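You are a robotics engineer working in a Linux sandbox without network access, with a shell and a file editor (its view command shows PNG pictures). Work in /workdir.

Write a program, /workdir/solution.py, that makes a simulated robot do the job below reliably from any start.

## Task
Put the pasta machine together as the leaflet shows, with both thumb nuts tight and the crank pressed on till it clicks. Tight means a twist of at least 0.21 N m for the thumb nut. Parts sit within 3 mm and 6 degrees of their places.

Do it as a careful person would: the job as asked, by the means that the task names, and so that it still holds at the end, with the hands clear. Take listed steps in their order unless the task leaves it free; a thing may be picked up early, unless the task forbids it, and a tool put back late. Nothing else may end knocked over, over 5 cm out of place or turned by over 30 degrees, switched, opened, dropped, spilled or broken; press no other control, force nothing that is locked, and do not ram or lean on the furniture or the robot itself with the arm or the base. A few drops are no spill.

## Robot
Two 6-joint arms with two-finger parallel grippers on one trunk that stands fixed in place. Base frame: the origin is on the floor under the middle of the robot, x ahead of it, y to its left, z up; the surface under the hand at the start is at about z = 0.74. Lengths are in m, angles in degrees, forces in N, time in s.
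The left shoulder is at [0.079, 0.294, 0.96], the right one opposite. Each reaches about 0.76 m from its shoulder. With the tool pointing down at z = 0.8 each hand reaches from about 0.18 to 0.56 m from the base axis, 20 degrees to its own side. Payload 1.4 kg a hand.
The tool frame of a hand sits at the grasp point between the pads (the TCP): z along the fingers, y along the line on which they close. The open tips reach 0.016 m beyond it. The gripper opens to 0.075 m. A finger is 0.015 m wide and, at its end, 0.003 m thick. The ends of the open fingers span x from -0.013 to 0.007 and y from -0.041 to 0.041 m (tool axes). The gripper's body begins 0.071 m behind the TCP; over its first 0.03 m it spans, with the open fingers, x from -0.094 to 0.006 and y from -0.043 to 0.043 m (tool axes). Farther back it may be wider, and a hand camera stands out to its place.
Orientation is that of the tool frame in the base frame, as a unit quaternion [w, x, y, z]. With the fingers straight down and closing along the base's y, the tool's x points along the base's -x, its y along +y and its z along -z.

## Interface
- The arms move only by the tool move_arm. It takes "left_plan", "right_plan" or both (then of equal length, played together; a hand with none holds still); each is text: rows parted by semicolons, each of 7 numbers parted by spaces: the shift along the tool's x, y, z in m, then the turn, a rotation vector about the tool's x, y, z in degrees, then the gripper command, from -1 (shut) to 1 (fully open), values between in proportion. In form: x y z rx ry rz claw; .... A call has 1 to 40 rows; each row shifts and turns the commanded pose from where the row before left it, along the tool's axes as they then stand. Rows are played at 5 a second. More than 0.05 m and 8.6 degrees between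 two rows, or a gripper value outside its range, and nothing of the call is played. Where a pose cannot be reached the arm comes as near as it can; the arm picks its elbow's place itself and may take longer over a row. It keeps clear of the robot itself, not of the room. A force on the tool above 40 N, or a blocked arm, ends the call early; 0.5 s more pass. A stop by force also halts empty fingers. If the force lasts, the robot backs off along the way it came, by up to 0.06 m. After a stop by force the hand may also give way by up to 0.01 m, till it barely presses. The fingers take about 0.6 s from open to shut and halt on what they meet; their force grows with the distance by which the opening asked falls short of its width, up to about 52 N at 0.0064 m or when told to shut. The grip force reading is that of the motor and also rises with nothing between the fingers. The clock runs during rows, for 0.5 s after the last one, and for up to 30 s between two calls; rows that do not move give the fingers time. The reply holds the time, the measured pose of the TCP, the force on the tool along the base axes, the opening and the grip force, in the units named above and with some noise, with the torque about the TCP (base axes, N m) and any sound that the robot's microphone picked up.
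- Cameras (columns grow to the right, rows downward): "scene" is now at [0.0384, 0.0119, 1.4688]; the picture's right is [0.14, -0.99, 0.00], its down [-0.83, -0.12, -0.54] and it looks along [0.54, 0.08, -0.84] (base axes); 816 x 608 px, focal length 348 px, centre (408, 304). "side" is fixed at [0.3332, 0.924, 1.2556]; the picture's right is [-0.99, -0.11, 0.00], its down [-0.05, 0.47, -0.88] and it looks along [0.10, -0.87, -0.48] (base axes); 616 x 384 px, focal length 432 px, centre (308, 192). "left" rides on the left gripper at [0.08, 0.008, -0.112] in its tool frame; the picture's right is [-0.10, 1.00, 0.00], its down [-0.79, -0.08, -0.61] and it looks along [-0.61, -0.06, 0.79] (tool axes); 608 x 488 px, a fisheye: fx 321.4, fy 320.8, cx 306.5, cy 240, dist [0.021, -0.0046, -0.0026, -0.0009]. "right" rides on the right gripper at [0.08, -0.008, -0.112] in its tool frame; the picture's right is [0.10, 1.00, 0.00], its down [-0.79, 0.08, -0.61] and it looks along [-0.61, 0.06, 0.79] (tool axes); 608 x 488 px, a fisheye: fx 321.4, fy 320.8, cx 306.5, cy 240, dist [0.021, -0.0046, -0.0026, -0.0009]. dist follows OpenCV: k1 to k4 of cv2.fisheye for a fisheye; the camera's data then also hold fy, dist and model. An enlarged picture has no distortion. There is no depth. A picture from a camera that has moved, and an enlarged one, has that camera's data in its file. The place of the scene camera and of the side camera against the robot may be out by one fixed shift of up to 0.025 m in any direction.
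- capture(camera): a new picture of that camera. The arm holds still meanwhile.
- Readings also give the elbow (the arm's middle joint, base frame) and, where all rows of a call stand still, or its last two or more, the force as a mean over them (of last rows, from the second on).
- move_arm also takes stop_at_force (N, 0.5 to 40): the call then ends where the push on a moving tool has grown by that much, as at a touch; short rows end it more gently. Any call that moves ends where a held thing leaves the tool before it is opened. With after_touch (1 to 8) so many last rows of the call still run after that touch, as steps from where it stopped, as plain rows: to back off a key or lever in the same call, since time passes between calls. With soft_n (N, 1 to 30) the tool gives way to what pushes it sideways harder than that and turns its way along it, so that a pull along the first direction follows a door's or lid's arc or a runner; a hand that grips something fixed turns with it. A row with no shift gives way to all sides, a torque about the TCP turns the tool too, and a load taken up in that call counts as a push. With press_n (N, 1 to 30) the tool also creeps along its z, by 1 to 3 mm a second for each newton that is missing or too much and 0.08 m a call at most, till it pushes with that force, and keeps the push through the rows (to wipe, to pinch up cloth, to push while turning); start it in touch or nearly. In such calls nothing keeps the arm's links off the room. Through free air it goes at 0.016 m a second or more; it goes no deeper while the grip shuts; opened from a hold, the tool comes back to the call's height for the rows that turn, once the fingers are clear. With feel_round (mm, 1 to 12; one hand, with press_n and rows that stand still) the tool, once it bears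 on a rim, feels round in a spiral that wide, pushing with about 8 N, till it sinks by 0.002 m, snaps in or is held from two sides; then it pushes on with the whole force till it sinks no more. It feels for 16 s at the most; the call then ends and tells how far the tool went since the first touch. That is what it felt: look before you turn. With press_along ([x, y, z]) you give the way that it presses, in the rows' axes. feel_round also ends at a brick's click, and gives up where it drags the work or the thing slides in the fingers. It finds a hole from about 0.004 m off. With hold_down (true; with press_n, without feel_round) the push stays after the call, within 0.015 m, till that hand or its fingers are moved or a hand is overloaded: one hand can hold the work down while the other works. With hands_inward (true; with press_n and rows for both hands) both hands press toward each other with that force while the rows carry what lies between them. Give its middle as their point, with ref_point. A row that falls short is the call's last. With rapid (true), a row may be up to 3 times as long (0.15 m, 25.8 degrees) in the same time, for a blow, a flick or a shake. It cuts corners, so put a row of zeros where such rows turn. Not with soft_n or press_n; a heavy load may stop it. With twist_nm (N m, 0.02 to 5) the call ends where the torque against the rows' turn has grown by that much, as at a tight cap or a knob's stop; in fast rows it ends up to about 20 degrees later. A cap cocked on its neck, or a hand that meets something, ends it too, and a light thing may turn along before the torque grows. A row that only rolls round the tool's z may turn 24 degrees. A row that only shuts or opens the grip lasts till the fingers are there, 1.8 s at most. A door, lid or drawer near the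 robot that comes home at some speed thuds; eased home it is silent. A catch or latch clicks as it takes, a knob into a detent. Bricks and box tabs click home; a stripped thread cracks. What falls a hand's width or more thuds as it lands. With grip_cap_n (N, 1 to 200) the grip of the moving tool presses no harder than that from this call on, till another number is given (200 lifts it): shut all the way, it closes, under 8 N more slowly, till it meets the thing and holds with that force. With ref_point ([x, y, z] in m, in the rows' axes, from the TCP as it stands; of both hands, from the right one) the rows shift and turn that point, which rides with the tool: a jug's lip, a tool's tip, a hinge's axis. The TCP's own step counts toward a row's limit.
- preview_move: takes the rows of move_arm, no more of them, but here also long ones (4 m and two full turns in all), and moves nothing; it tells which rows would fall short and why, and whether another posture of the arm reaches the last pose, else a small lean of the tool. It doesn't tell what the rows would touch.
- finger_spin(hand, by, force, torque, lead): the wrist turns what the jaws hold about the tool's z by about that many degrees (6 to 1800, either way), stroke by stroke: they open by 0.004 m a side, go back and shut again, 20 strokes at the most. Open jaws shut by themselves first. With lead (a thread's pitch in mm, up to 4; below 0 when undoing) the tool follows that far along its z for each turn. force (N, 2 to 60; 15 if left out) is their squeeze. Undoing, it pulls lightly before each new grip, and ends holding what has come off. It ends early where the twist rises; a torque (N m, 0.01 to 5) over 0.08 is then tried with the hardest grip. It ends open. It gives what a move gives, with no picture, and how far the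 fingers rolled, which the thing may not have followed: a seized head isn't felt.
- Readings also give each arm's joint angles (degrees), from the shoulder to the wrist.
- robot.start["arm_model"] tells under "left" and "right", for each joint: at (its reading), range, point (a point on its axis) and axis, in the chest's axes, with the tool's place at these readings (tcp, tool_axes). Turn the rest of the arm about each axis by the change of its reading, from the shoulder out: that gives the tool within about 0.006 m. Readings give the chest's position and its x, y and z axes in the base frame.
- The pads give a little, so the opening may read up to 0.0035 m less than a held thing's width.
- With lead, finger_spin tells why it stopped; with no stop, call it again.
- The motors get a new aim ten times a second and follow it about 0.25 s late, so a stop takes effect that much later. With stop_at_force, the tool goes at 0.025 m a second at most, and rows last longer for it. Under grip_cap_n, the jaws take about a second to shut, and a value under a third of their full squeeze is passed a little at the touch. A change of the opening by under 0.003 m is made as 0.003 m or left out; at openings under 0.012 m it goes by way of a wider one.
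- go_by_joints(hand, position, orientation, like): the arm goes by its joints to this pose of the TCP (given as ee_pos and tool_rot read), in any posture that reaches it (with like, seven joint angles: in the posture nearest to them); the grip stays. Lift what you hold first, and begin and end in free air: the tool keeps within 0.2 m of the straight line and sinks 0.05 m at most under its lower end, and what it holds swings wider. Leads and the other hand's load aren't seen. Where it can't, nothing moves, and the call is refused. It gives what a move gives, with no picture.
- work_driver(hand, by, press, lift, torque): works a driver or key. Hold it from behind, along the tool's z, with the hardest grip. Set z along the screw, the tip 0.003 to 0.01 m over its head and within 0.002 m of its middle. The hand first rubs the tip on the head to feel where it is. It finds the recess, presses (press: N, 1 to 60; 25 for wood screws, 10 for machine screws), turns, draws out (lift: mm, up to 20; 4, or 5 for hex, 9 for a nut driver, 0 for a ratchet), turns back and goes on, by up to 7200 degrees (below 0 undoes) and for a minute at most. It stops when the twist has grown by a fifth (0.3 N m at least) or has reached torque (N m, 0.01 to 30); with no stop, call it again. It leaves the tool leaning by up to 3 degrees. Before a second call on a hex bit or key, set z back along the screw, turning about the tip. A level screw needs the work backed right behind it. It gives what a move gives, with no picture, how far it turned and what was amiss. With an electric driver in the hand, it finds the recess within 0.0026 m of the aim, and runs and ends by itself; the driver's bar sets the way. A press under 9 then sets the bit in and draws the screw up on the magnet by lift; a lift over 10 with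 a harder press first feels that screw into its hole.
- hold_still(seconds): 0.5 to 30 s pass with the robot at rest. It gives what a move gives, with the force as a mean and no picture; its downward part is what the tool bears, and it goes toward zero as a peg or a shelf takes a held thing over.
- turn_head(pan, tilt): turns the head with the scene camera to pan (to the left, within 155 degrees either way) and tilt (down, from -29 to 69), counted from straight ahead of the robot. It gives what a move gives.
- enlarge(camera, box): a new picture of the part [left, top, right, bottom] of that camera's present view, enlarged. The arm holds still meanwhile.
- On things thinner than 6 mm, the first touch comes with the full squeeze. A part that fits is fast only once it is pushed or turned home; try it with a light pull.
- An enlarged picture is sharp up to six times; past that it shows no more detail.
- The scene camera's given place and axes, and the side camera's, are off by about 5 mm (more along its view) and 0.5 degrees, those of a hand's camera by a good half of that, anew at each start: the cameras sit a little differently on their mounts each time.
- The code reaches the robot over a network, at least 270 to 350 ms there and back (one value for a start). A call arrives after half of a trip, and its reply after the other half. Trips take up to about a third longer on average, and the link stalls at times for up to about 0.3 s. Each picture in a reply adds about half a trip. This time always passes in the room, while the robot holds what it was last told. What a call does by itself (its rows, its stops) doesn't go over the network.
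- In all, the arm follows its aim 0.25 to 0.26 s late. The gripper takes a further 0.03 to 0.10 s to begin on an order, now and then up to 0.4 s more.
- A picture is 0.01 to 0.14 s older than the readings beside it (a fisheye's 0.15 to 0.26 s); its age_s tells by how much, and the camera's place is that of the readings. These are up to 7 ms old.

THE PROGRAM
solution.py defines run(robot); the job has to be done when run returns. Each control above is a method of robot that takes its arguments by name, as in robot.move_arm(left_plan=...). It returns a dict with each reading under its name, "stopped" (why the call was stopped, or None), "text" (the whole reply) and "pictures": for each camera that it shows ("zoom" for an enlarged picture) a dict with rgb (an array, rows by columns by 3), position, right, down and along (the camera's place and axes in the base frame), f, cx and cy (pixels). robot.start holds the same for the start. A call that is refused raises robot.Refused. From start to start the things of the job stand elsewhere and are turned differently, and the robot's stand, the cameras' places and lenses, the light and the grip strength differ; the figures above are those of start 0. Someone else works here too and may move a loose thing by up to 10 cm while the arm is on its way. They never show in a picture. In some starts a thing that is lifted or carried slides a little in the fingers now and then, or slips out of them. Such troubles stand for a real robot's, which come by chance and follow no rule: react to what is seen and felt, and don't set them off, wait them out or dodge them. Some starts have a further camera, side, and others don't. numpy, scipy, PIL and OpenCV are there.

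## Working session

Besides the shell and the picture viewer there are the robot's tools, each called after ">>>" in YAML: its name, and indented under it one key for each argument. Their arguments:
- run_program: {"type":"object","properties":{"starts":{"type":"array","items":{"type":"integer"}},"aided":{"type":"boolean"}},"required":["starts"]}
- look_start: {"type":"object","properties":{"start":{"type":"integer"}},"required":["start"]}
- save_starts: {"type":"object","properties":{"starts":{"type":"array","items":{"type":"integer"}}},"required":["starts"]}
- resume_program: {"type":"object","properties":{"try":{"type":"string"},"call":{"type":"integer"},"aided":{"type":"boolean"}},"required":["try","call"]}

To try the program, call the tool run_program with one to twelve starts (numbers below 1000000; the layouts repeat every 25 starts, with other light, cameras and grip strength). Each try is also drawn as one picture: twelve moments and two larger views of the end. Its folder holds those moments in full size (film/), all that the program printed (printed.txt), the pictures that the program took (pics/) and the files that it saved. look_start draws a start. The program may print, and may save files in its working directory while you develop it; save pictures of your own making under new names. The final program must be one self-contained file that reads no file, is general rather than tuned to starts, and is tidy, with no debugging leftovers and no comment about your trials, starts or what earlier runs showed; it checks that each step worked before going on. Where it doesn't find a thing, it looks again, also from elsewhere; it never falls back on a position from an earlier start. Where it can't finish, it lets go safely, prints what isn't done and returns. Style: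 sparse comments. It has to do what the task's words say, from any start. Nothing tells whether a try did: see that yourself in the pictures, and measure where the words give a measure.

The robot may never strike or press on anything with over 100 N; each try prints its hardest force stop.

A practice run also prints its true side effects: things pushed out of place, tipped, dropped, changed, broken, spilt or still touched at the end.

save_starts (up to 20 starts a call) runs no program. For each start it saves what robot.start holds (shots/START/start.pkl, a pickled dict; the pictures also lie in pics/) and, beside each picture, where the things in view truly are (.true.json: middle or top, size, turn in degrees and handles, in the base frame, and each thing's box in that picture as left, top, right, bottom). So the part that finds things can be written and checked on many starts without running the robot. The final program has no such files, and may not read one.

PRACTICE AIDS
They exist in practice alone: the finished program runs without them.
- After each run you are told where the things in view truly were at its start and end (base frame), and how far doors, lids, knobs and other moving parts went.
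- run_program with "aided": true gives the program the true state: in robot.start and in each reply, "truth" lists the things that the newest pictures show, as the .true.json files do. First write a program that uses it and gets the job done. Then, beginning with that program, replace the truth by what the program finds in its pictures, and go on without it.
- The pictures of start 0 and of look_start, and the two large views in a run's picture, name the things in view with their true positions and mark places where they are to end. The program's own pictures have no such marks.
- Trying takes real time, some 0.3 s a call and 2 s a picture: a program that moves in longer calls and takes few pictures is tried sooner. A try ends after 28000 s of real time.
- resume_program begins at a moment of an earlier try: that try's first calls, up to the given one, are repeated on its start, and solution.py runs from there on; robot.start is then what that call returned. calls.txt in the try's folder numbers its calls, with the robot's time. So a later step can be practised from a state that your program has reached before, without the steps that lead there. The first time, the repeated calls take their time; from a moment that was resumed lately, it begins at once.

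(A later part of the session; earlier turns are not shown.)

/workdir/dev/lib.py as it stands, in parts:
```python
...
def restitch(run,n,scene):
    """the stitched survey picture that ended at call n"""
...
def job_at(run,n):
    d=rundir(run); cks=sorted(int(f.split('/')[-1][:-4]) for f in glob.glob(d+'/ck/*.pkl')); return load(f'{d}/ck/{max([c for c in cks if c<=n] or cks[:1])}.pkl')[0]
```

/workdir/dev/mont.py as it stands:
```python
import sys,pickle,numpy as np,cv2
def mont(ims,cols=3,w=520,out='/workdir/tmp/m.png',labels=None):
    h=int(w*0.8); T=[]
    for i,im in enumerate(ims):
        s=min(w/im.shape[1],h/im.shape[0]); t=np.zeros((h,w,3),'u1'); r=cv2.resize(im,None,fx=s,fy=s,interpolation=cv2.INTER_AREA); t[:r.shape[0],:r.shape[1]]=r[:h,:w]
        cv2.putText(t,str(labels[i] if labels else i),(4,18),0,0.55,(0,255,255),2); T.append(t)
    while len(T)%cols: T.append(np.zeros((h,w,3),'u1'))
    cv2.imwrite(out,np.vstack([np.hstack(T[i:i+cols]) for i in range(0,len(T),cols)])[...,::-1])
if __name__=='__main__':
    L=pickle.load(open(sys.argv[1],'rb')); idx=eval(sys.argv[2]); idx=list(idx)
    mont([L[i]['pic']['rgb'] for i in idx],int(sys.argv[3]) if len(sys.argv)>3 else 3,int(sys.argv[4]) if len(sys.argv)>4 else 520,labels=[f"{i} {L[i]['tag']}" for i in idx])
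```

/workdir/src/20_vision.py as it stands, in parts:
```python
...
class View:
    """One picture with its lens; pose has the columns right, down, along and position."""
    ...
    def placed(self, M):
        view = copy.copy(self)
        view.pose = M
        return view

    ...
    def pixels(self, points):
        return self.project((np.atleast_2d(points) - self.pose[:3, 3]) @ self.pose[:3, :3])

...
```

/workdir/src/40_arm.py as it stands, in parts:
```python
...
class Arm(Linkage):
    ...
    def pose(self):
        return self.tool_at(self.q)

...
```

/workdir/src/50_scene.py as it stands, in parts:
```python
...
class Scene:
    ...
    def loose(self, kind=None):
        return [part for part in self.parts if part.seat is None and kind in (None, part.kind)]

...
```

```bash
cd /workdir; cat src/70_moves.py
```

```text
# ---------------------------------------------------------------- getting about


class Mover:
    """Both arms in the scene: free ways, parking, and calibration on the frame."""

    def __init__(self, robot):
        self.link, self.scene = Link(robot), Scene()
        self.arms = [Arm(self.link, "left"), Arm(self.link, "right")]
        self.pan = robot.start["head pan, tilt"][0]

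    def surroundings(self, arm, place, others=(), **spacing):
        held = [arm.load.part] if arm.load else []
        return np.vstack([self.scene.points(place, *held, **spacing), gather(others, place, 0, 1.2), [(0, 0, 9)]])

    def rooms(self, arm, path, points, openings=None):
        """How far the forearm, the hand and its load keep from things along a path."""
        tools, frames, tree, openings = arm.tool_at(path), arm.chain(path), cKDTree(points), openings or arm.openings()
        room = np.min([tree.query((frames[i] @ np.r_[centre, 1])[:, :3])[0] - r for i, centre, r in BULGES], 0)
        points = points[np.all(np.abs(points - tools[:, :3, 3].mean(0)) < np.ptp(tools[:, :3, 3], axis=0) + 0.25, axis=1)]
        room = np.minimum(room, clearance(tools, *openings, points))
        lowest = extremes(tools, openings[1])[..., 2].min(1)
        if arm.load:
            shape, poses = arm.load.part.kind.shape, tools @ arm.load.pose
            for i, M in enumerate(poses):
                near = points[np.linalg.norm(points - apply(M, shape.middle), axis=1) < shape.size / 2 + 0.03]
                room[i] = min(room[i], shape.distance(apply(inv(M), near)).min(initial=1))
                lowest[i] = min(lowest[i], apply(M, shape.skin(10 * MM))[:, 2].min())
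        return np.minimum(room, lowest - MAT_Z)

    def leeway(self, arm, T, way, points, openings=None):
        """Postures along a straight way from a tool pose, as far as the arm reaches and comes no nearer to things."""
        path, margins = arm.solve(np.array([shift(way * t) @ T for t in np.linspace(0, 1, int(norm(way) / 0.01) + 2)]))
        rooms = self.rooms(arm, path, points, openings)
        good = (margins > min(2, margins[0] - 0.3)) & (rooms > np.minimum(np.maximum.accumulate(rooms), 6 * MM) - 2.5 * MM)
        count = max(np.cumprod(good & (margins > 0.6)).sum(), 1)
        return path[:count], rooms[:count]

    def backed(self, arm, T, way, opening):
        """The posture for a tool pose that is moved along a way as far as may be."""
        arm.joints(T)
        return self.leeway(arm, T, way, self.surroundings(arm, T[:3, 3]), [opening] * 2)[0][-1]

    def withdraw(self, arm, way, within=8 * MM):
        path = self.leeway(arm, arm.pose, way, self.surroundings(arm, arm.pose[:3, 3]), [arm.opening] * 2)[0]
        arm.run(path[1:] if len(path) > 1 else [arm.q], within)

    def way_out(self, arm, q, wanted, others):
        """A straight way from a posture to where the hand has room, and the room at both its ends."""
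        T = arm.tool_at(q)
        points = self.surroundings(arm, T[:3, 3], others, far=0.45)
        best, rooms = q[None], self.rooms(arm, q[None], points)
        sideways = spin(2, np.arange(0, 360, 45))[:, :3, 0]
        for way in unit([Z, -T[:3, 2], Z - T[:3, 2], *(sideways + 1.5 * Z), *(sideways + 0.2 * Z)]):
            if rooms[-1] > wanted - 3 * MM:
                break
            path, found = self.leeway(arm, T, 0.12 * way, points)
            end = np.minimum(found, wanted).argmax() + 1
            if found[end - 1] > rooms[-1] + 2 * MM:
                best, rooms = path[:end], found[:end]
        return best, rooms[0], rooms[-1]

    def move(self, arm, goal, within, others=()):
        """Goes by joints: straight out of and into tight places, and raised as far as it takes to pass over things."""
        wanted, best = 0.024 if arm.calibrated else 0.028, (-np.inf, None)
        (out, _, leaving), (back, there, arriving) = (self.way_out(arm, q, wanted, others) for q in (arm.q, goal))
        if there < 0:
            raise Trouble(f"no room for the {arm.name} arm")
        ends, points = np.array([out[-1], back[-1]]), self.surroundings(arm, arm.base, others, near=0, far=1.2)
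        for rises in sorted(itertools.product((0, 4, 9, 15, 23, 33), repeat=2), key=lambda r: sum(r) + max(r) / 9):
            knots = [ends[0], *(np.clip(q + rise * np.array([0, -1, 0, 1, 0, 0]), arm.low + 3, arm.high - 3) if rise else q
                                for q, rise in zip(ends, rises)), ends[1]]
            path = np.vstack([np.linspace(a, b, int(np.abs((b - a) * [3, 3, 2, 1.2, 1, 1]).max() / 6) + 2)[1:]
                              for a, b in zip(knots, knots[1:])])
            offs = np.linalg.norm(arm.tool_at(path)[:, None, :3, 3] - arm.tool_at(ends)[:, :3, 3], axis=2)
            needed = np.minimum(wanted, (np.array([leaving, arriving]) - 3 * MM + 0.15 * offs).min(1))
            spare = (self.rooms(arm, path, points) - needed).min()
            if spare > best[0]:
                best = (spare, [knots[i] for i in (1, 2) if rises[i - 1]])
            if spare > 0:
                break
        note("way", arm.name, len(out), leaving / MM, len(back), there / MM, arriving / MM, best[0] / MM, len(best[1]))  #dev
        if best[0] < -0.01:
            raise Trouble(f"no free way for the {arm.name} arm")
        corners = [*out[1:][-1:], *(q for knot in best[1] for q in (knot, knot))]
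        arm.run([*out[1:], *corners, back[-1]], within if len(back) == 1 else max(within, 6 * MM))
        if len(back) > 1:
            arm.run(back[-2::-1], within)

    def travel(self, arm, goal, within=6 * MM):
        for other in self.arms:
            if other is not arm:
                self.park(other)
        self.move(arm, goal, within)

    def park(self, arm, bearing=95, fold=(0, 12, 76)):
        goal = np.clip([self.pan + (bearing if arm.name == "left" else -bearing), *fold, 0, 0], arm.low + 6, arm.high - 6)
        if np.abs(goal - arm.q).max() > 8:
            self.move(arm, goal, 0.03)

    def overview(self, take):
        """A picture from the head, and the arms in it; an arm that hides the mats is moved and painted out."""
        for arm in self.arms:
            self.park(arm)
        picture, shown = take(), []
        view = View(picture)
        centre = np.mean(self.scene.mats, 0)[:3, 3] if self.scene.mats else view.on_plane(view.centre, MAT_Z)[0]
        grid = np.stack(np.meshgrid(np.linspace(-0.17, 0.17, 12), np.linspace(-0.46, 0.46, 30), [0]), -1).reshape(-1, 3)
        eye = view.pose[:3, 3]
        rays = unit(centre + apply(turn(Z, self.pan), grid) - eye)
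        for arm in self.arms:
            if np.mean(trace(arm.bodies(), eye, rays)[3] >= 0) < 0.08:
                shown += arm.bodies()
                continue
            hidden = covered(view, arm.bodies()) > 0
            self.park(arm, -60, (27, -25, 72))
            second = take()["rgb"]
            hidden &= covered(view, arm.bodies()) == 0
            gain = np.median(((picture["rgb"][::8, ::8] + 1.0) / (second[::8, ::8] + 1.0)).reshape(-1, 3), 0)
            picture = {**picture, "rgb": np.where(hidden[..., None], np.uint8(np.clip(second * gain, 0, 255)), picture["rgb"])}
        return picture, shown

    def survey(self):
        if self.scene.frame is None:
            self.find_bench()
        corners = np.c_[np.tile(self.scene.region, (2, 1)), np.repeat([TABLE_Z, TABLE_Z + 0.1], 4)]
        picture, arms = self.overview(lambda: stitch(self.link, corners))
        self.scene.read(View(picture, self.scene.white), arms)

    def locate_frame(self):
        scene = self.scene
        for arm in self.arms:
            self.park(arm)
        view = View(self.link.picture("scene"), scene.white).placed(scene.eye)
        pixels = view.pixels(padded(FRAME, scene.frame, 0.06))
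        box = np.clip([*pixels.min(0), *pixels.max(0)], 0, np.tile(view.image.shape[1::-1], 2))
        view = View(self.link.picture("scene", box), scene.white).placed(scene.eye)
        scene.sight_frame(view)
        show("located", view, [(FRAME, scene.frame)], [], scene.frame[:2, 3] / MM, heading(scene.frame[:3, 0]))  #dev

    def find_bench(self):
        first, tilt = self.link.reading["head pan, tilt"]
        for pan in (0, 0, -20, 20, -45, 45):
            if pan:
                self.link.call("turn_head", pan=first + pan, tilt=tilt)
            self.pan, self.scene = first + pan, Scene()
            if self.scene.find_bench(self.overview(lambda: self.link.picture("scene"))[0]):
                self.pan = heading(self.scene.bench[:3, 0])
                return
        raise Trouble("the frame and the mats were not found")

    def views(self, arm, middle, count):
        """Postures, as unlike each other as may be, from which the hand's camera sees a point."""
        random, n = np.random.default_rng(len(self.scene.failures)), 6000
        toward = unit(np.c_[random.uniform(-1.3, 1.3, (n, 2)), -np.ones(n)])
        distances = random.uniform(0.23, 0.42, n)
        right = unit(np.cross(random.normal(size=(n, 3)), toward))
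        cameras = np.tile(np.eye(4), (n, 1, 1))
        cameras[:, :3] = np.stack([right, np.cross(toward, right), toward, middle - toward * distances[:, None]], -1)
        tools = cameras @ spin(0, random.uniform(-28, -12, n)) @ spin(1, random.uniform(-15, 15, n)) @ inv(arm.mount)
        q, margins = arm.solve(tools)
        good = (margins > 12) & (extremes(tools, FULL_GAP)[..., 2].min(1) > TABLE_Z + 0.21) & (lean_of(tools) < 60)
        good &= trace(self.scene.bodies() if count == 1 else [], middle, -toward)[3] < 0
        good[good] = clearance(tools[good], FULL_GAP, FULL_GAP, gather(self.scene.fixtures, middle, 0, 0.6)) > 0.025
        q, chosen = q[good], []
        near = np.exp(-8 * distances[good])
        for _ in range(count if len(q) >= count else 0):
            apart = [np.linalg.norm((q - other) * [2, 1.5, 1.5, 1, 1.3, 0.6], axis=1) for other in chosen]
            chosen.append(q[np.argmax(near * (np.min(apart, 0) if apart else 1 / (9 + lean_of(tools[good]))))])
        return chosen[:1] + sorted(chosen[1:], key=lambda q: q[5])

    def hunt(self, kind):
        """Looks for a part with the hands' cameras, first where the head's view is blocked."""
        scene, eye, spots = self.scene, self.scene.eye[:3, 3], []
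        corner, across, along = scene.region[0], scene.region[1] - scene.region[0], scene.region[3] - scene.region[0]
        for u, v in itertools.product(*(np.linspace(0.07, norm(side) - 0.07, int(norm(side) / 0.17) + 1) for side in (across, along))):
            spot = np.r_[corner + u * unit(across) + v * unit(along), MAT_Z + 0.01]
            ring = np.c_[circle(spot, 0.06), np.full(24, spot[2])]
            hidden = np.mean(trace(scene.bodies(), eye, unit(ring - eye))[3] >= 0)
            spots.append((norm(spot[:2] - scene.region.mean(0)) / 2 - hidden - (scene.floor(spot) > TABLE_Z) / 2, spot))
        scene.phantoms, doubtful = [], []
        for _, spot in sorted(spots, key=lambda entry: entry[0]):
            arms = sorted(self.arms, key=lambda arm: norm(arm.base - spot))
            for arm, q in itertools.islice(((arm, q) for arm in arms for q in self.views(arm, spot, 1)), 1):
                arm.claw = 1.0
                self.travel(arm, q, 0.02)
                view, hand = arm.look(spot + 0.12 * CUBE * (1, 1, 0.2))
                found = scene.collect(view, kind, 1, circle(spot, 0.14), [hand], least=kind.least)
                show("hunt", view, [part.body for part in found], [hand], kind.name, spot, [part.merit for part in found])  #dev
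                if found and found[0].merit > kind.least + 0.08:
                    return
                doubtful += [scene.parts.pop() for _ in found]
        if not doubtful:
            raise Trouble(f"no {kind.name} was found")
        scene.parts.append(max(doubtful, key=lambda part: part.merit))

    def sight(self, arm, view, hand, reach):
        """The frame's pose as a picture from the hand shows it."""
        scene = self.scene
        others = [hand, *(part.body for part in scene.parts if norm(part.middle - scene.frame[:3, 3]) < 0.3)]
        spread = np.repeat([reach / MM, reach / MM / 5], 3)
        found = refine(view, FRAME, scene.frame, spread, others, reach, max(reach / 9, 1.5 * MM))
        return fit(view, FRAME, found.pose, spread, others, MM, anchor=scene.frame) if reach > 0.012 else found

    def calibrate(self, arm):
        scene, sights, arm.errors = self.scene, [], np.zeros(15)
        arm.tints = arm.tints or [scene.white / scene.white[1]]
        for q in self.views(arm, apply(scene.frame, FRAME.middle), 8):
            self.travel(arm, q, 0.02)
            self.link.call("hold_still", seconds=0.5)
            view, hand = arm.look(apply(scene.frame, FRAME.corners))
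            found = self.sight(arm, view, hand, 0.045 if len(sights) < 4 else 0.015)
            show("cal", view, [(FRAME, found.pose)], [hand], found.support, gap(found.pose, scene.frame))  #dev
            if found.support > 0.4:
                sights.append((arm.q, inv(view.pose) @ found.pose))
                misses = arm.calibrate(sights, FRAME, scene.frame)
        arm.calibrated = len(sights) >= 5 and np.median(np.linalg.norm(misses, axis=1)) < 4
        note("calibrated", arm.name, len(sights), arm.errors[:3] / MM, arm.errors[3:9], arm.errors[9:] / MM, sights and np.linalg.norm(misses, axis=1))  #dev
        if not arm.calibrated:
            scene.failures.append(arm.pose)
            raise Trouble(f"the {arm.name} hand's camera does not agree with the head's")

    def balance(self, arm, view, others):
        """Sets a picture's white by the mats in it, and keeps their tint for the hand's other pictures."""
        size = view.image.shape[1::-1]
        pixels = np.stack(np.meshgrid(*(np.linspace(8, n - 8, 24) for n in size)), -1).reshape(-1, 2)
        seen = view.shows(pixels) & (self.scene.floor(view.on_plane(pixels, MAT_Z), 0.012) > TABLE_Z)
        seen &= trace(others, view.pose[:3, 3], view.rays(pixels))[3] < 0
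        if seen.sum() > 100:
            view.white = np.median(view.colours(pixels[seen]), 0) + 1
            arm.tints.append(view.white / view.white[1])
```

```bash
cd /workdir; rm -f tmp/m.png; python3 -c "
import cv2,numpy as np
ims=[cv2.imread('runs/040_start68/see/%04d_survey.jpg'%n) for n in (715,)]
ims+=[cv2.imread('runs/040_start63/see/%04d_survey.jpg'%n) for n in (1027,)]
ims=[cv2.resize(a,None,fx=1400/a.shape[1],fy=1400/a.shape[1]) for a in ims]
cv2.imwrite('tmp/m.png',np.vstack(ims))"; grep -E "plan .*block|SETBACK|spot block|hunt.*\(0|aside" runs/040_start63/log.txt | cut -c1-150 | sed -n 7,50p
```

```text
451 SEE hunt block [0.21 0.43 0.76] (0.27)
469 SEE hunt block [0.35 0.27 0.76] (0.30)
479 SEE hunt block [0.36 0.43 0.76] (0.29)
492 SEE hunt block [0.20 -0.34 0.76] (0.32)
498 SEE hunt block [0.20 -0.50 0.76] (0.29)
506 SEE hunt block [0.63 -0.35 0.76] (0.33)
519 SEE hunt block [0.22 0.58 0.76] (0.29)
519 SETBACK no way to fit the front crank side block
539 SEE hunt block [0.21 0.43 0.76] (0.28)
559 SEE hunt block [0.35 0.27 0.76] (0.30)
567 SEE hunt block [0.36 0.43 0.76] (0.28)
580 SEE hunt block [0.20 -0.34 0.76] (0.29)
586 SEE hunt block [0.20 -0.50 0.76] (0.28)
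594 SEE hunt block [0.63 -0.35 0.76] (0.31)
607 SEE hunt block [0.22 0.58 0.76] (0.29)
607 SETBACK no way to fit the front crank side block
627 SEE hunt block [0.21 0.43 0.76] (0.28)
642 SEE hunt block [0.35 -0.34 0.76] (0.27)
647 SEE hunt block [0.35 0.27 0.76] (0.29)
655 SEE hunt block [0.36 0.43 0.76] (0.28)
668 SEE hunt block [0.20 -0.34 0.76] (0.33)
674 SEE hunt block [0.20 -0.50 0.76] (0.29)
682 SEE hunt block [0.63 -0.35 0.76] (0.31)
695 SEE hunt block [0.22 0.58 0.76] (0.27)
695 SETBACK no way to fit the front crank side block
735 SEE hunt block [0.35 0.27 0.76] (0.31)
738 SEE hunt block [0.49 -0.04 0.76] (0.27)
743 SEE hunt block [0.36 0.43 0.76] (0.27)
756 SEE hunt block [0.20 -0.34 0.76] (0.31)
762 SEE hunt block [0.20 -0.50 0.76] (0.30)
783 SEE hunt block [0.22 0.58 0.76] (0.29)
783 plan front crank side block [0.26 0.35 0.76] 1.09 (0 1) False
785 SEE spot block 0.23 0.30 [-5.17 -1.09 -3.09] 4.55
785 SETBACK the block is not where it was seen
823 SEE hunt block [0.50 0.27 0.76] (0.27)
833 SEE hunt block [0.36 0.43 0.76] (0.28)
836 SEE hunt block [0.21 -0.03 0.76] (0.27)
844 SEE hunt block [0.21 -0.19 0.76] (0.29)
846 SEE hunt block [0.20 -0.34 0.76] (0.73)
846 plan front crank side block [0.18 -0.34 0.75] 26.64 (1 25) True
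848 SEE spot block 0.58 0.76 [-3.15 2.11 2.69] 1.98
848 SETBACK the block lies otherwise than planned for
868 SEE hunt block [0.21 0.43 0.76] (0.32)
873 SEE hunt block [0.49 -0.19 0.76] (0.28)
```

View /workdir/tmp/m.png

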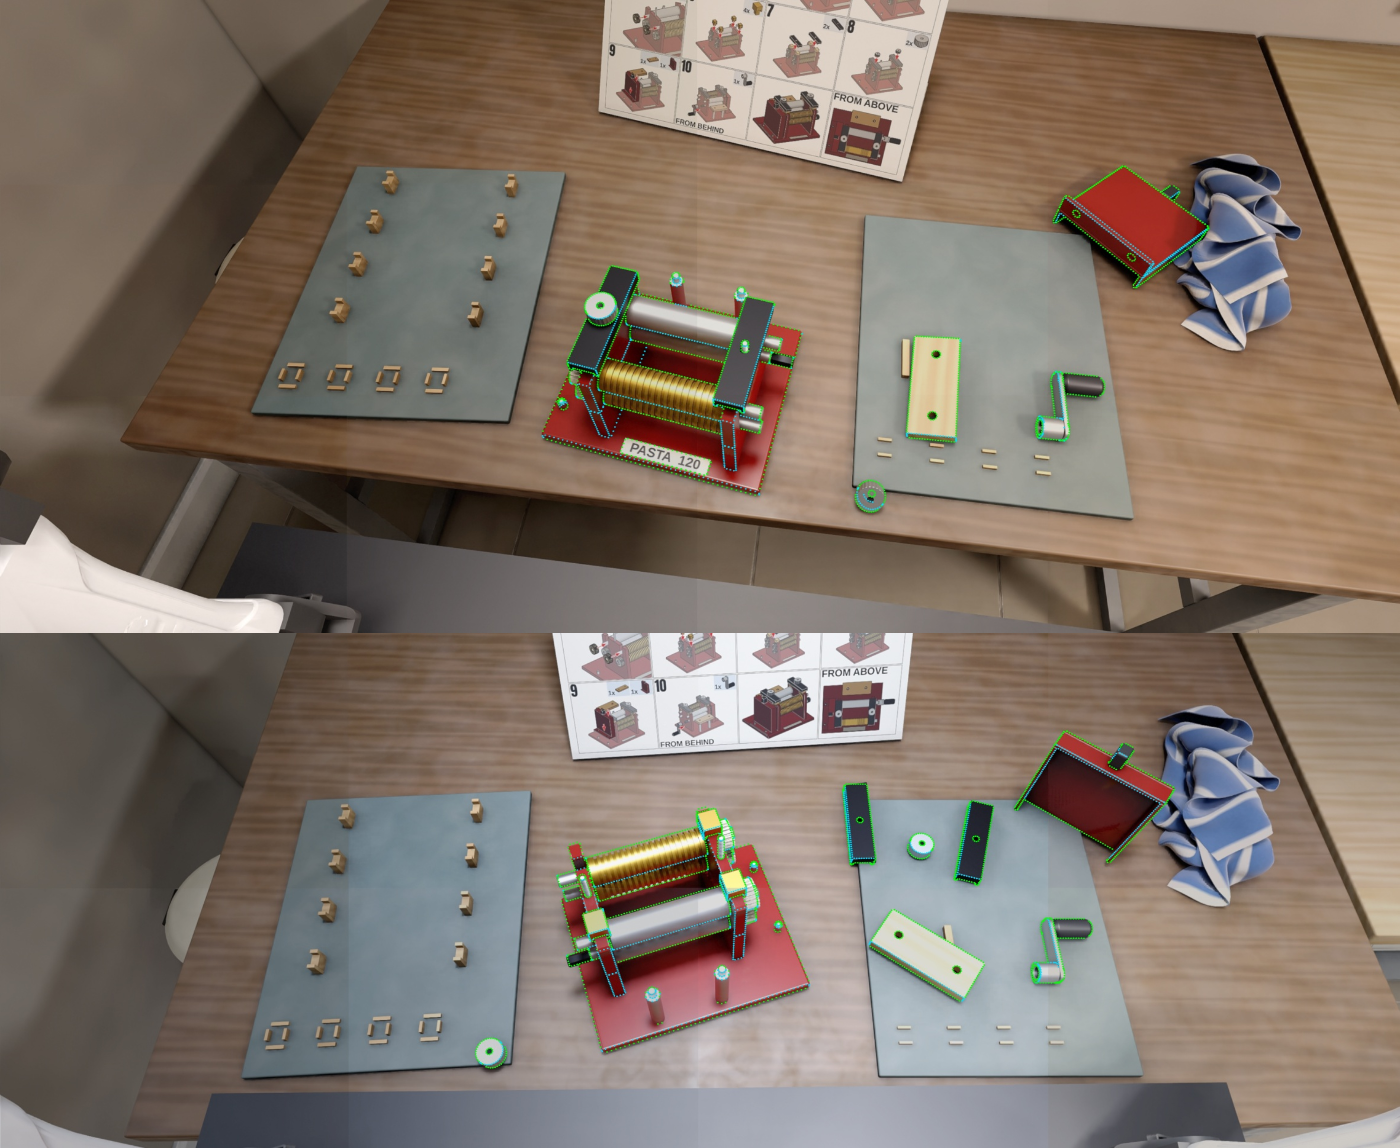

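```bash
cd /workdir; rm -f tmp/m.png; grep -n "^def \|^LAY" dev/lib.py | cut -c1-150; cat > /tmp/a.py <<'E'
from lib import *
import cv2
from mont import mont
job=job_at('040_start68',701)
job=job[0] if isinstance(job,tuple) else job
n=job.scene.loose(KINDS['nut'])[0]; print(n.pose.round(3), n.middle)
pic=restitch('040_start68',715)
v=View(pic).placed(job.scene.eye) if isinstance(pic,dict) else pic
p=v.pixels(n.middle)[0].astype(int)
a=np.uint8(v.image[p[1]-60:p[1]+60,p[0]-60:p[0]+60])
ims=[cv2.resize(a,None,fx=4,fy=4,interpolation=cv2.INTER_CUBIC)]
for f in ('0846_hunt','0848_spot','0492_hunt'): ims.append(cv2.imread(f'/workdir/runs/040_start63/see/{f}.jpg')[...,::-1])
mont(ims,4,390)
E
./py /tmp/a.py
```

```text
2:def note(*a,**k): pass
7:def load(p): return pickle.load(open(p,'rb'))
8:def truth(s):
15:def true_frame(s):
17:def draw(view,items,k=1,others=(),gamma=1,box=None):
24:def closeup(view,sh,M,w=400,others=(),gamma=.7,pad=.15):
28:def mosaic(s):
39:def _kind(n): return KINDS[n]
40:def _shape(n): return SHAPES[n]
42:def _red_shape(s):
47:def sheet(files,cols=2,w=1000,h=520):
53:def fake(n):
56:LAYOUTS=[s for s in range(25) if s not in(4,23)]
57:def _view(d,shape):
60:def rundir(k): return k if '/' in str(k) else sorted(glob.glob(f'/workdir/runs/{k}*'))[0]
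61:def seen(run,n,name=''):
64:def pic(run,n):
66:def filepic(f):
68:def _copy(s):
72:def tracks(run):
78:def refresh(job):
89:def remount(job,step):
96:def restitch(run,n,scene):
106:def job_at(run,n):
[[ 0.996 -0.     0.085  0.278]
 [-0.001 -1.     0.01  -0.078]
 [ 0.084 -0.01  -0.996  0.766]
 [ 0.     0.     0.     1.   ]] [ 0.2787 -0.0775  0.7581]Traceback (most recent call last):
  File "/tmp/a.py", line 7, in <module>
    pic=restitch('040_start68',715)
TypeError: restitch() missing 1 required positional argument: 'scene'
```

View /workdir/tmp/m.png

```text
The path /workdir/tmp/m.png does not exist. Please provide a valid path.
```

```bash
cd /workdir; sed -n 53,115p dev/lib.py; sed -i "s/pic=restitch('040_start68',715)/pic=restitch('040_start68',715,job.scene)/" /tmp/a.py; ./py /tmp/a.py
```

```text
def fake(n):
    link=Link(FakeRobot(n)); sc=load(f'/workdir/data/scene{n}.pkl'); sc.cradles=[(p.kind,p.pose) for p in sc.parts if p.kind.round and p.kind.name!='nut']
    return sc,[Arm(link,'left'),Arm(link,'right')]
LAYOUTS=[s for s in range(25) if s not in(4,23)]
def _view(d,shape):
    v=View.__new__(View); v.__dict__.update(d); v.image=np.broadcast_to(np.float32(0),shape); v.cache={}; return v
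copyreg.pickle(View,lambda v:(_view,({k:x for k,x in vars(v).items() if k not in('image','cache')},v.image.shape)))
def rundir(k): return k if '/' in str(k) else sorted(glob.glob(f'/workdir/runs/{k}*'))[0]
def seen(run,n,name=''):
    """(view, record) of a logged fit"""
    d=rundir(run); rec=load(sorted(glob.glob(f'{d}/see/{n:04d}_{name}*.pkl'))[0]); return View(pic(d,rec['pic']),rec['white'],True).placed(rec['pose']),rec
def pic(run,n):
    d=load(f'{rundir(run)}/raw/{n}.pkl'); d['rgb']=cv2.imdecode(d['rgb'],1); return d
def filepic(f):
    d=json.load(open(f+'.json')); d['rgb']=cv2.imread(f+'.png')[...,::-1].copy(); return d
def _copy(s):
    v=View.__new__(View); v.__dict__.update(s.__dict__); return v
View.__copy__=_copy

def tracks(run):
    out=[]
    with open(rundir(run)+'/track.pkl','rb') as f:
        while True:
            try: out.append(pickle.load(f))
            except EOFError: return out
def refresh(job):
    """re-make the steps of a pickled job after the sources changed"""
    new=rated_steps()
    for a,b in zip(itertools.chain(*job.steps),itertools.chain(*new)):
        b.part=a.part; b.fast=getattr(a,"fast",a.part is not None and b.label!="crank")
        if a.part is not None: a.part.seat=pose(a.part.seat,b.pose[:3,3])
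    job.scene.__dict__.setdefault("failures",[]); job.link.__dict__.setdefault("clicks",0); job.__dict__.setdefault("placed",True); job.__dict__.setdefault("surveyed",True); job.gears=[s for s in itertools.chain(*new) if s.label in [g.label for g in getattr(job,"gears",[t for t in itertools.chain(*new) if t.kind.name=="gear"])]]
    for a in job.arms:
        if not hasattr(a,'tints'): a.tints=[a.white/a.white[1]]
    job.steps=new; job.scene.set_frame(job.scene.frame)
View.glare=False
def remount(job,step):
    arm=[a for a in job.arms if a.load][0]; part=arm.load.part; best=[]
    for seat in [s for s in job.steps[step] if s.part is None and s.kind is part.kind]:
        g=job.goal(seat,part); i=job.arms.index(arm)
        k=int(np.argmin([min(norm(G-S@inv(arm.load.pose)) for S in part.kind.turns) for G in GRIPS[part.kind.name].tools]))
        best.append((g.holds[i,k],seat,g,(i,k)))
    c,seat,g,hold=min(best,key=lambda b:b[0]); note('cost',c); return arm,seat,g.best(hold)
def restitch(run,n,scene):
    """the stitched survey picture that ended at call n"""
    d=rundir(run); L=[l.split()[:2] for l in open(d+'/raw.txt')]; L={int(a):b for a,b in L}; k=n
    while L.get(k)!='enlarge': k-=1
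    while L.get(k)=='enlarge': k-=1
    class Lk:
        i=k-1
        def picture(s,*a): s.i+=1; return pic(d,s.i)
    corners=np.c_[np.tile(scene.region,(2,1)),np.repeat([TABLE_Z,TABLE_Z+0.1],4)]
    return View(stitch(Lk(),corners),scene.white).placed(scene.eye)
def job_at(run,n):
    d=rundir(run); cks=sorted(int(f.split('/')[-1][:-4]) for f in glob.glob(d+'/ck/*.pkl')); return load(f'{d}/ck/{max([c for c in cks if c<=n] or cks[:1])}.pkl')[0]
[[ 0.996 -0.     0.085  0.278]
 [-0.001 -1.     0.01  -0.078]
 [ 0.084 -0.01  -0.996  0.766]
 [ 0.     0.     0.     1.   ]] [ 0.2787 -0.0775  0.7581]
```

View /workdir/tmp/m.png

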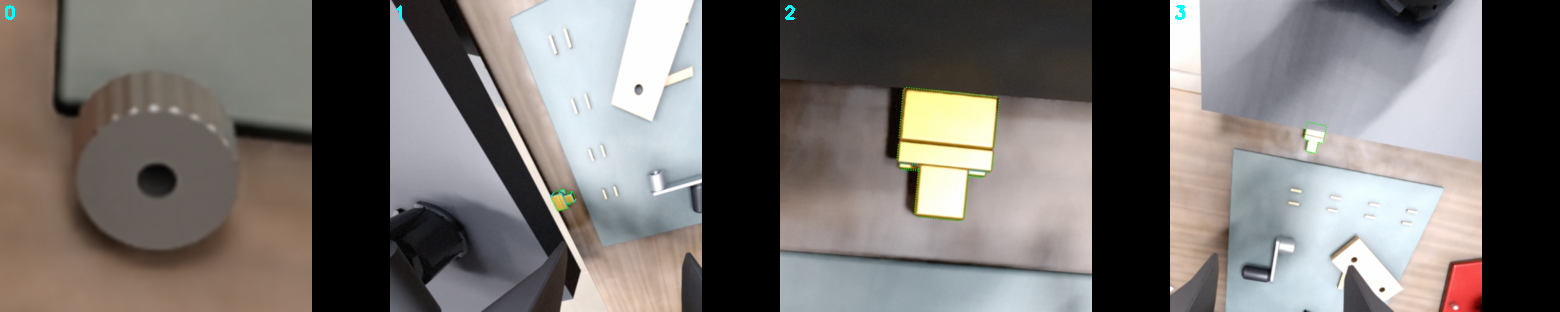

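```bash
cd /workdir; cat src/15_parts.py src/60_grips.py
```

```text
# ---------------------------------------------------------------- the machine's parts (mm)

SIDES = (-1, 1)
PLATES, MID_Y, SLOTS = (-51.2, 81.2), -18.5, (-54.5, 17.5)
PLATE_TOP, STUD_TOP, LOW_AXLE, HIGH_AXLE, THROW = 132.5, 166, 79.8, 110.4, 52.2


def frame_shape():
    solids = [Box((-115, 115), (-93.5, 93.5), (0, 12), RED, 2), Box((-30.3, 60.3), (-90.7, -74.5), (12, 12.2), WHITE, 0)]
    for x in PLATES:
        xs = (x - 6, x + 6)
        solids += [Box(xs, MID_Y + np.array([-60, 60]), (11, 73.3), RED, 0.6),
                   Rod(2, (x, MID_Y), (PLATE_TOP, STUD_TOP), 3, STEEL)]
        solids += [Box(xs, MID_Y + np.array(ys), (72.3, PLATE_TOP), RED)
                   for ys in ((-60, -42.4), (-29.6, 29.6), (42.4, 60))]
    for s in SIDES:
        post, dowel = (15 + 35 * s, 78), (-104.6, MID_Y + 40 * s)
        solids += [Rod(2, post, (12, 82), 7, STEEL), Rod(2, post, (82, 92), 3.8, STEEL),
                   Rod(2, dowel, (12, 23.3), 4, STEEL, (True, False)), Rod(2, dowel, (23.3, 24.8), (4, 2.5), STEEL)]
    return Shape(solids)


def roller_shape(material, end=90.6, *extra):
    return Shape([Rod(0, (0, 0), (-59, 59), 15.2, material), Rod(0, (0, 0), (-90.6, end), 6, STEEL), *extra])


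def bore(k, centre, span, radius):
    return Rod(k, centre, (span[0] - 0.05, span[1] + 0.05), radius, HOLE)


SHAPES = {
    "frame": frame_shape(),
    "grooved roller": roller_shape(BRASS),
    "smooth roller": roller_shape(STEEL),
    "drive roller": roller_shape(STEEL, 81.6, Rod(0, (0, 0), (81.6, 103.5), 5.7, BLACK)),
    "gear": Shape([Rod(0, (0, 0), (-7, 7), 15.53, CREAM), bore(0, (0, 0), (-7, 7), 7.3)], 0.4),
    "block": Shape([Box((-9.5, 9.5), (-11, 11), (0, 12), BRASS, 0.5),
                    Box((-5.75, 5.75), (-5.9, 5.9), (-16.5, 0), BRASS, 0.5),
                    *(Box((6.6 * s, 9.6 * s), (-11, 11), (-4.8, 0), BRASS, 0.5) for s in SIDES)]),
    "keeper": Shape([Box((-13.5, 13.5), (-52.8, 52.8), (0, 10), BLACK), bore(2, (0, 0), (0, 10), 3.66),
                     *(Box((10.3 * s, 13.5 * s), (-52.8, 52.8), (-4, 0), BLACK, 0.5) for s in SIDES)]),
    "nut": Shape([Rod(2, (0, 0), (4.8, 16.8), 13.6, STEEL), Rod(2, (0, 0), (0, 4.8), 7.7, STEEL, (True, False)),
                  bore(2, (0, 0), (0, 16.8), 3.1)], 0.25),
    "feed table": Shape([Box((-56.1, 56.1), (-24.1, 24.1), (0, 12), WOOD),
                         *(bore(2, (35 * s, 0), (0, 12), 4.4) for s in SIDES)]),
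    "guard": Shape([Box((0, 4), (-62.6, 62.6), (0, 121), RED), Box((0, 24.7), (-62.6, 62.6), (117, 121), RED),
                    Box((-22.6, 0), (-62.6, 62.6), (0, 6), RED), Box((0.3, 16.8), (-6.8, 6.8), (121, 143.4), BLACK, 2),
                    *(Box((0, 24.7), (58.6 * s, 62.6 * s), (0, 121), RED) for s in SIDES),
                    *(bore(2, (-12.8, 40 * s), (0, 6), 4.8) for s in SIDES)]),
    "crank": Shape([Rod(0, (0, 0), (0, 20.9), 10.9, STEEL), bore(0, (0, 0), (0, 2), 7.9),
                    Box((20.9, 25.3), (-11, 11), (-THROW - 2, 2), STEEL, 0.5),
                    Box((20.9, 25.3), (-3, 3), (-THROW - 10, 10), STEEL, 0.5),
                    *(Rod(0, (3 * s, z), (20.9, 25.3), 8, STEEL) for z in (2, -THROW - 2) for s in SIDES),
                    Rod(0, (0, -THROW), (25.3, 30.3), (7.6, 10.7), BLACK, (False, False)),
                    Rod(0, (0, -THROW), (30.3, 64.8), 10.7, BLACK, (False, False)),
                    Rod(0, (0, -THROW), (64.8, 68.8), (10.7, 7.6), BLACK, (False, True))]),
    "mat": Shape([Box((-170, 170), (-135, 135), (0, 9), MAT, 1)], 1),
    "leaflet": Shape([Box((0, 3), (-210, 210), (0, 300), WHITE)], 2),
    "stand": Shape([Box((-80, 162), (-432, 432), (795, 859), OTHER), Rod(2, (0, 0), (600, 795), 75, OTHER)], berth=9),
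}


class Kind:
    """A sort of part: its colour, the ways it can lie, and the turns that leave it looking the same."""

    def __init__(self, name, colour, rests, axis=Z, order=1, flips=None):
        self.name, self.shape, self.colour, self.rests = name, SHAPES[name], colour, rests
        self.axis, self.round = axis, order > 2
        self.girth = np.sort(self.shape.hi - self.shape.lo)[1 if name != "crank" else 0]
        self.lift = 4.8 * MM * ("roller" in name) + 8 * MM * (name == "feed table")
        self.least = 0.19 if "roller" in name or name == "crank" else 0.27
        self.turns = [turn(axis, 360 * i / order) for i in range(order)]
        if flips is not None:
            self.turns += [turn(flips, 180) @ S for S in self.turns]
        self.turns = np.array(self.turns)

    def attitudes(self, step):
        """The distinct ways to lie on a table, turned about the vertical by steps."""
        for rest in self.rests:
            up = rest[2, :3]
            alike = sum(angle(S[:3, :3] @ up, up) < 1 for S in self.turns)
            for yaw in np.arange(0, 360 / alike, step):
                yield turn(Z, yaw) @ rest

    def slants(self, count):
        """Ways to lie propped up on an edge or on another thing."""
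        random = np.random.default_rng(2)
        for i in range(count):
            yaw, side, tilt = random.uniform((0, 0, 10), (360, 360, 50))
            yield turn(Z, yaw) @ turn(X, tilt) @ turn(Z, side) @ self.rests[i % len(self.rests)]

    def nearest(self, M, like):
        """Of the poses that look the same as M, the one nearest to a given one."""
        options = M @ self.turns
        M = options[np.argmax((options[:, :3, :3] * like[:3, :3]).sum((1, 2)))]
        if self.round:
            M = pose(swing(like[:3, :3] @ self.axis, M[:3, :3] @ self.axis) @ like, M[:3, 3])
        return M


UPRIGHT = np.eye(4)
KINDS = {kind.name: kind for kind in (
    Kind("frame", RED, [UPRIGHT]),
    Kind("leaflet", WHITE, [turn(Y, 29)]),
    Kind("guard", RED, [UPRIGHT, turn(Y, 90), turn(Y, -100)]),
    Kind("grooved roller", BRASS, [UPRIGHT], X, 24, Z),
    Kind("feed table", WOOD, [UPRIGHT], Z, 2),
    Kind("drive roller", STEEL, [UPRIGHT], X, 24),
    Kind("smooth roller", STEEL, [UPRIGHT], X, 24, Z),
    Kind("keeper", BLACK, [UPRIGHT], Z, 2),
    Kind("crank", STEEL, [turn(X, 90), turn(X, -90)]),
    Kind("block", BRASS, [UPRIGHT, turn(Y, 90), turn(X, 90), turn(X, 180)], Z, 2),
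    Kind("gear", CREAM, [UPRIGHT, turn(Y, 90)], X, 24, Z),
    Kind("nut", STEEL, [UPRIGHT, turn(X, 90), turn(X, 180)], Z, 24),
)}
WEIGHTS = {"guard": 1.0, "grooved roller": 2.0, "feed table": 0.5, "drive roller": 2.0, "smooth roller": 2.0,
           "keeper": 0.5, "crank": 0.5, "block": 0.3, "gear": 0.1, "nut": 0.2}
# ---------------------------------------------------------------- ways to hold a part, and its seats

TAKE_GAP, FREE_GAP = 10 * MM, 6 * MM


def grips_at(point, closing, width, leans, depths, cost=0.0, both=False, aside=0, down=-Z):
    """Tool poses round a point (mm) that come from above, leaning about the line on which they close."""
    for y, lean, (depth, extra) in itertools.product((closing, -closing)[:1 + both], leans, depths.items()):
        z = turn(y, lean)[:3, :3] @ down
        R = np.c_[np.cross(y, z), y, z]
        yield pose(R, (np.array(point) - R @ (aside, 0, depth)) * MM), width * MM, cost + extra


def grip_options(name):
    leans, round_leans = range(-45, 46, 15), range(0, 360, 15)
    if "roller" in name:
        return [grips_at((s, 0, 0), Y, 30.4, leans, {6: 0, 11: 0.4}, (s / 20) ** 2, name == "drive roller")
                for s in range(-32, 33, 8)]
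    if name == "gear":
        return [grips_at((0, 0, 0), Y, 31, range(-90, 91, 15), {11: 0, 8: 0.3}, aside=aside, cost=cost)
                for aside, cost in ((2, 0), (-1, 0.5))]
    if name == "block":
        depths = {9: 0, 12: 0.2, 14: 0.8}
        return [grips_at((0, 0, 6), Y, 22, round_leans, depths), grips_at((0, 0, 5), X, 19, round_leans, depths, 0.5)]
    if name == "keeper":
        return [grips_at((0, s, 4), X, 27, leans, {11: 0, 13: 0.5}, abs(s) / 30) for s in range(-36, 37, 12)]
    if name == "nut":
        return [grips_at((0, 0, 10.8), Y, 27, round_leans, {10: 0, 13: 0.5})]
    if name == "feed table":
        return [grips_at((s, 0, 6), Y, 48.2, leans, {10: 0, 13: 0.5}, abs(s) / 30) for s in range(-40, 41, 20)]
    if name == "guard":
        return [*(grips_at((9, 0, 133), closing, width, range(-60, 61, 15), {8: 0, 11: 0.5}, both=True)
                  for closing, width in ((Y, 13.4), (X, 17))),
                *(grips_at((-13, y, 3), Z, 6, range(-30, 31, 15), {8: 2}, abs(y) / 30, True, down=X) for y in (-52, -22, 0, 22, 52)),
                *(grips_at((15, 60.6 * s, z), Y, 4, range(-45, 46, 15), {10: 4}, abs(z - 60) / 30, True, down=-X)
                  for s in SIDES for z in (20, 60, 95))]
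    return [((turn(X, side, np.array([0, 0, -THROW * MM])) @ G, width, cost)
             for side in (-90, 90) for G, width, cost in grips_at((s, 0, -THROW), Y, 21.4, leans, {8: 0}, abs(s - 42) / 10, True))
            for s in (36, 42, 48)]


class Grips:
    """All grips of a kind, as tool poses in the part's axes."""

    def __init__(self, kind):
        tools, widths, costs = map(np.array, zip(*itertools.chain(*grip_options(kind.name))))
        free = clearance(tools, widths + 3 * MM, widths + TAKE_GAP, kind.shape.skin(2 * MM)) > 0.5 * MM
        self.tools, self.widths, self.costs = tools[free], widths[free], costs[free]


GRIPS = {name: Grips(KINDS[name]) for name in PARTS}


class Seat:
    """A place in the frame. The part comes from the direction way, first can touch at the distance entry,
    and at the distance stop goes on only by turning or pressing."""

    def __init__(self, name, label, place, way, entry, stop=0.0):
        self.kind, self.label, self.pose = KINDS[name], label, shift(np.array(place) * MM)
        self.way, self.entry, self.stop = way, entry * MM, stop * MM
        self.run_up = way * (self.entry + 0.014) + 6 * MM * Z - 0.025 * X * (name == "guard")
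        self.part, self.fast = None, False
        self.turns = spin(0, np.arange(0, 360, 15)) if name == "crank" else self.kind.turns

    def back(self, distance):
        return shift(self.way * distance) @ self.pose

    def holds(self, M, place):
        """Whether a part that is seen at M has gone home to its place."""
        away = apply(M, self.kind.shape.corners) - apply(place, self.kind.shape.corners)
        proud, tilt = away @ self.way, angle(M[:3, :3] @ self.way, place[:3, :3] @ self.way)
        return proud.mean() + proud.max() < 5 * MM and norm(np.cross(away.mean(0), self.way)) < 4.5 * MM and tilt < 4


def leaflet_steps():
    """The seats in the leaflet's order; within a step the order is free."""
    slots, plates = list(zip(("front", "back"), SLOTS)), list(zip(("gear side", "crank side"), PLATES))
    steps = []
    for level, z, names in (("lower", LOW_AXLE, ("grooved roller", "drive roller")),
                            ("upper", HIGH_AXLE, ("grooved roller", "smooth roller"))):
        steps.append([Seat(name, f"{level} {slot} roller", (15, y, z), Z, PLATE_TOP + 15.2 - z)
                      for name, (slot, y) in zip(names, slots)])
        steps.append([Seat("gear", f"{level} {slot} gear", (-64.7, y, z), -X, 18) for slot, y in slots])
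    return steps + [
        [Seat("block", f"{slot} {side} block", (x, y, 134), Z, 15) for side, x in plates for slot, y in slots],
        [Seat("keeper", f"{side} keeper", (x, MID_Y, 146), Z, 20) for side, x in plates],
        [Seat("nut", f"{side} nut", (x, MID_Y, 155.6), Z, 10, 6) for side, x in plates],
        [Seat("feed table", "feed table", (15, 78, 82), Z, 10), Seat("guard", "guard", (-91.8, MID_Y, 12), Z, 12.8)],
        [Seat("crank", "crank", (99, SLOTS[1], LOW_AXLE), X, 19.5, 7.5)]]
```

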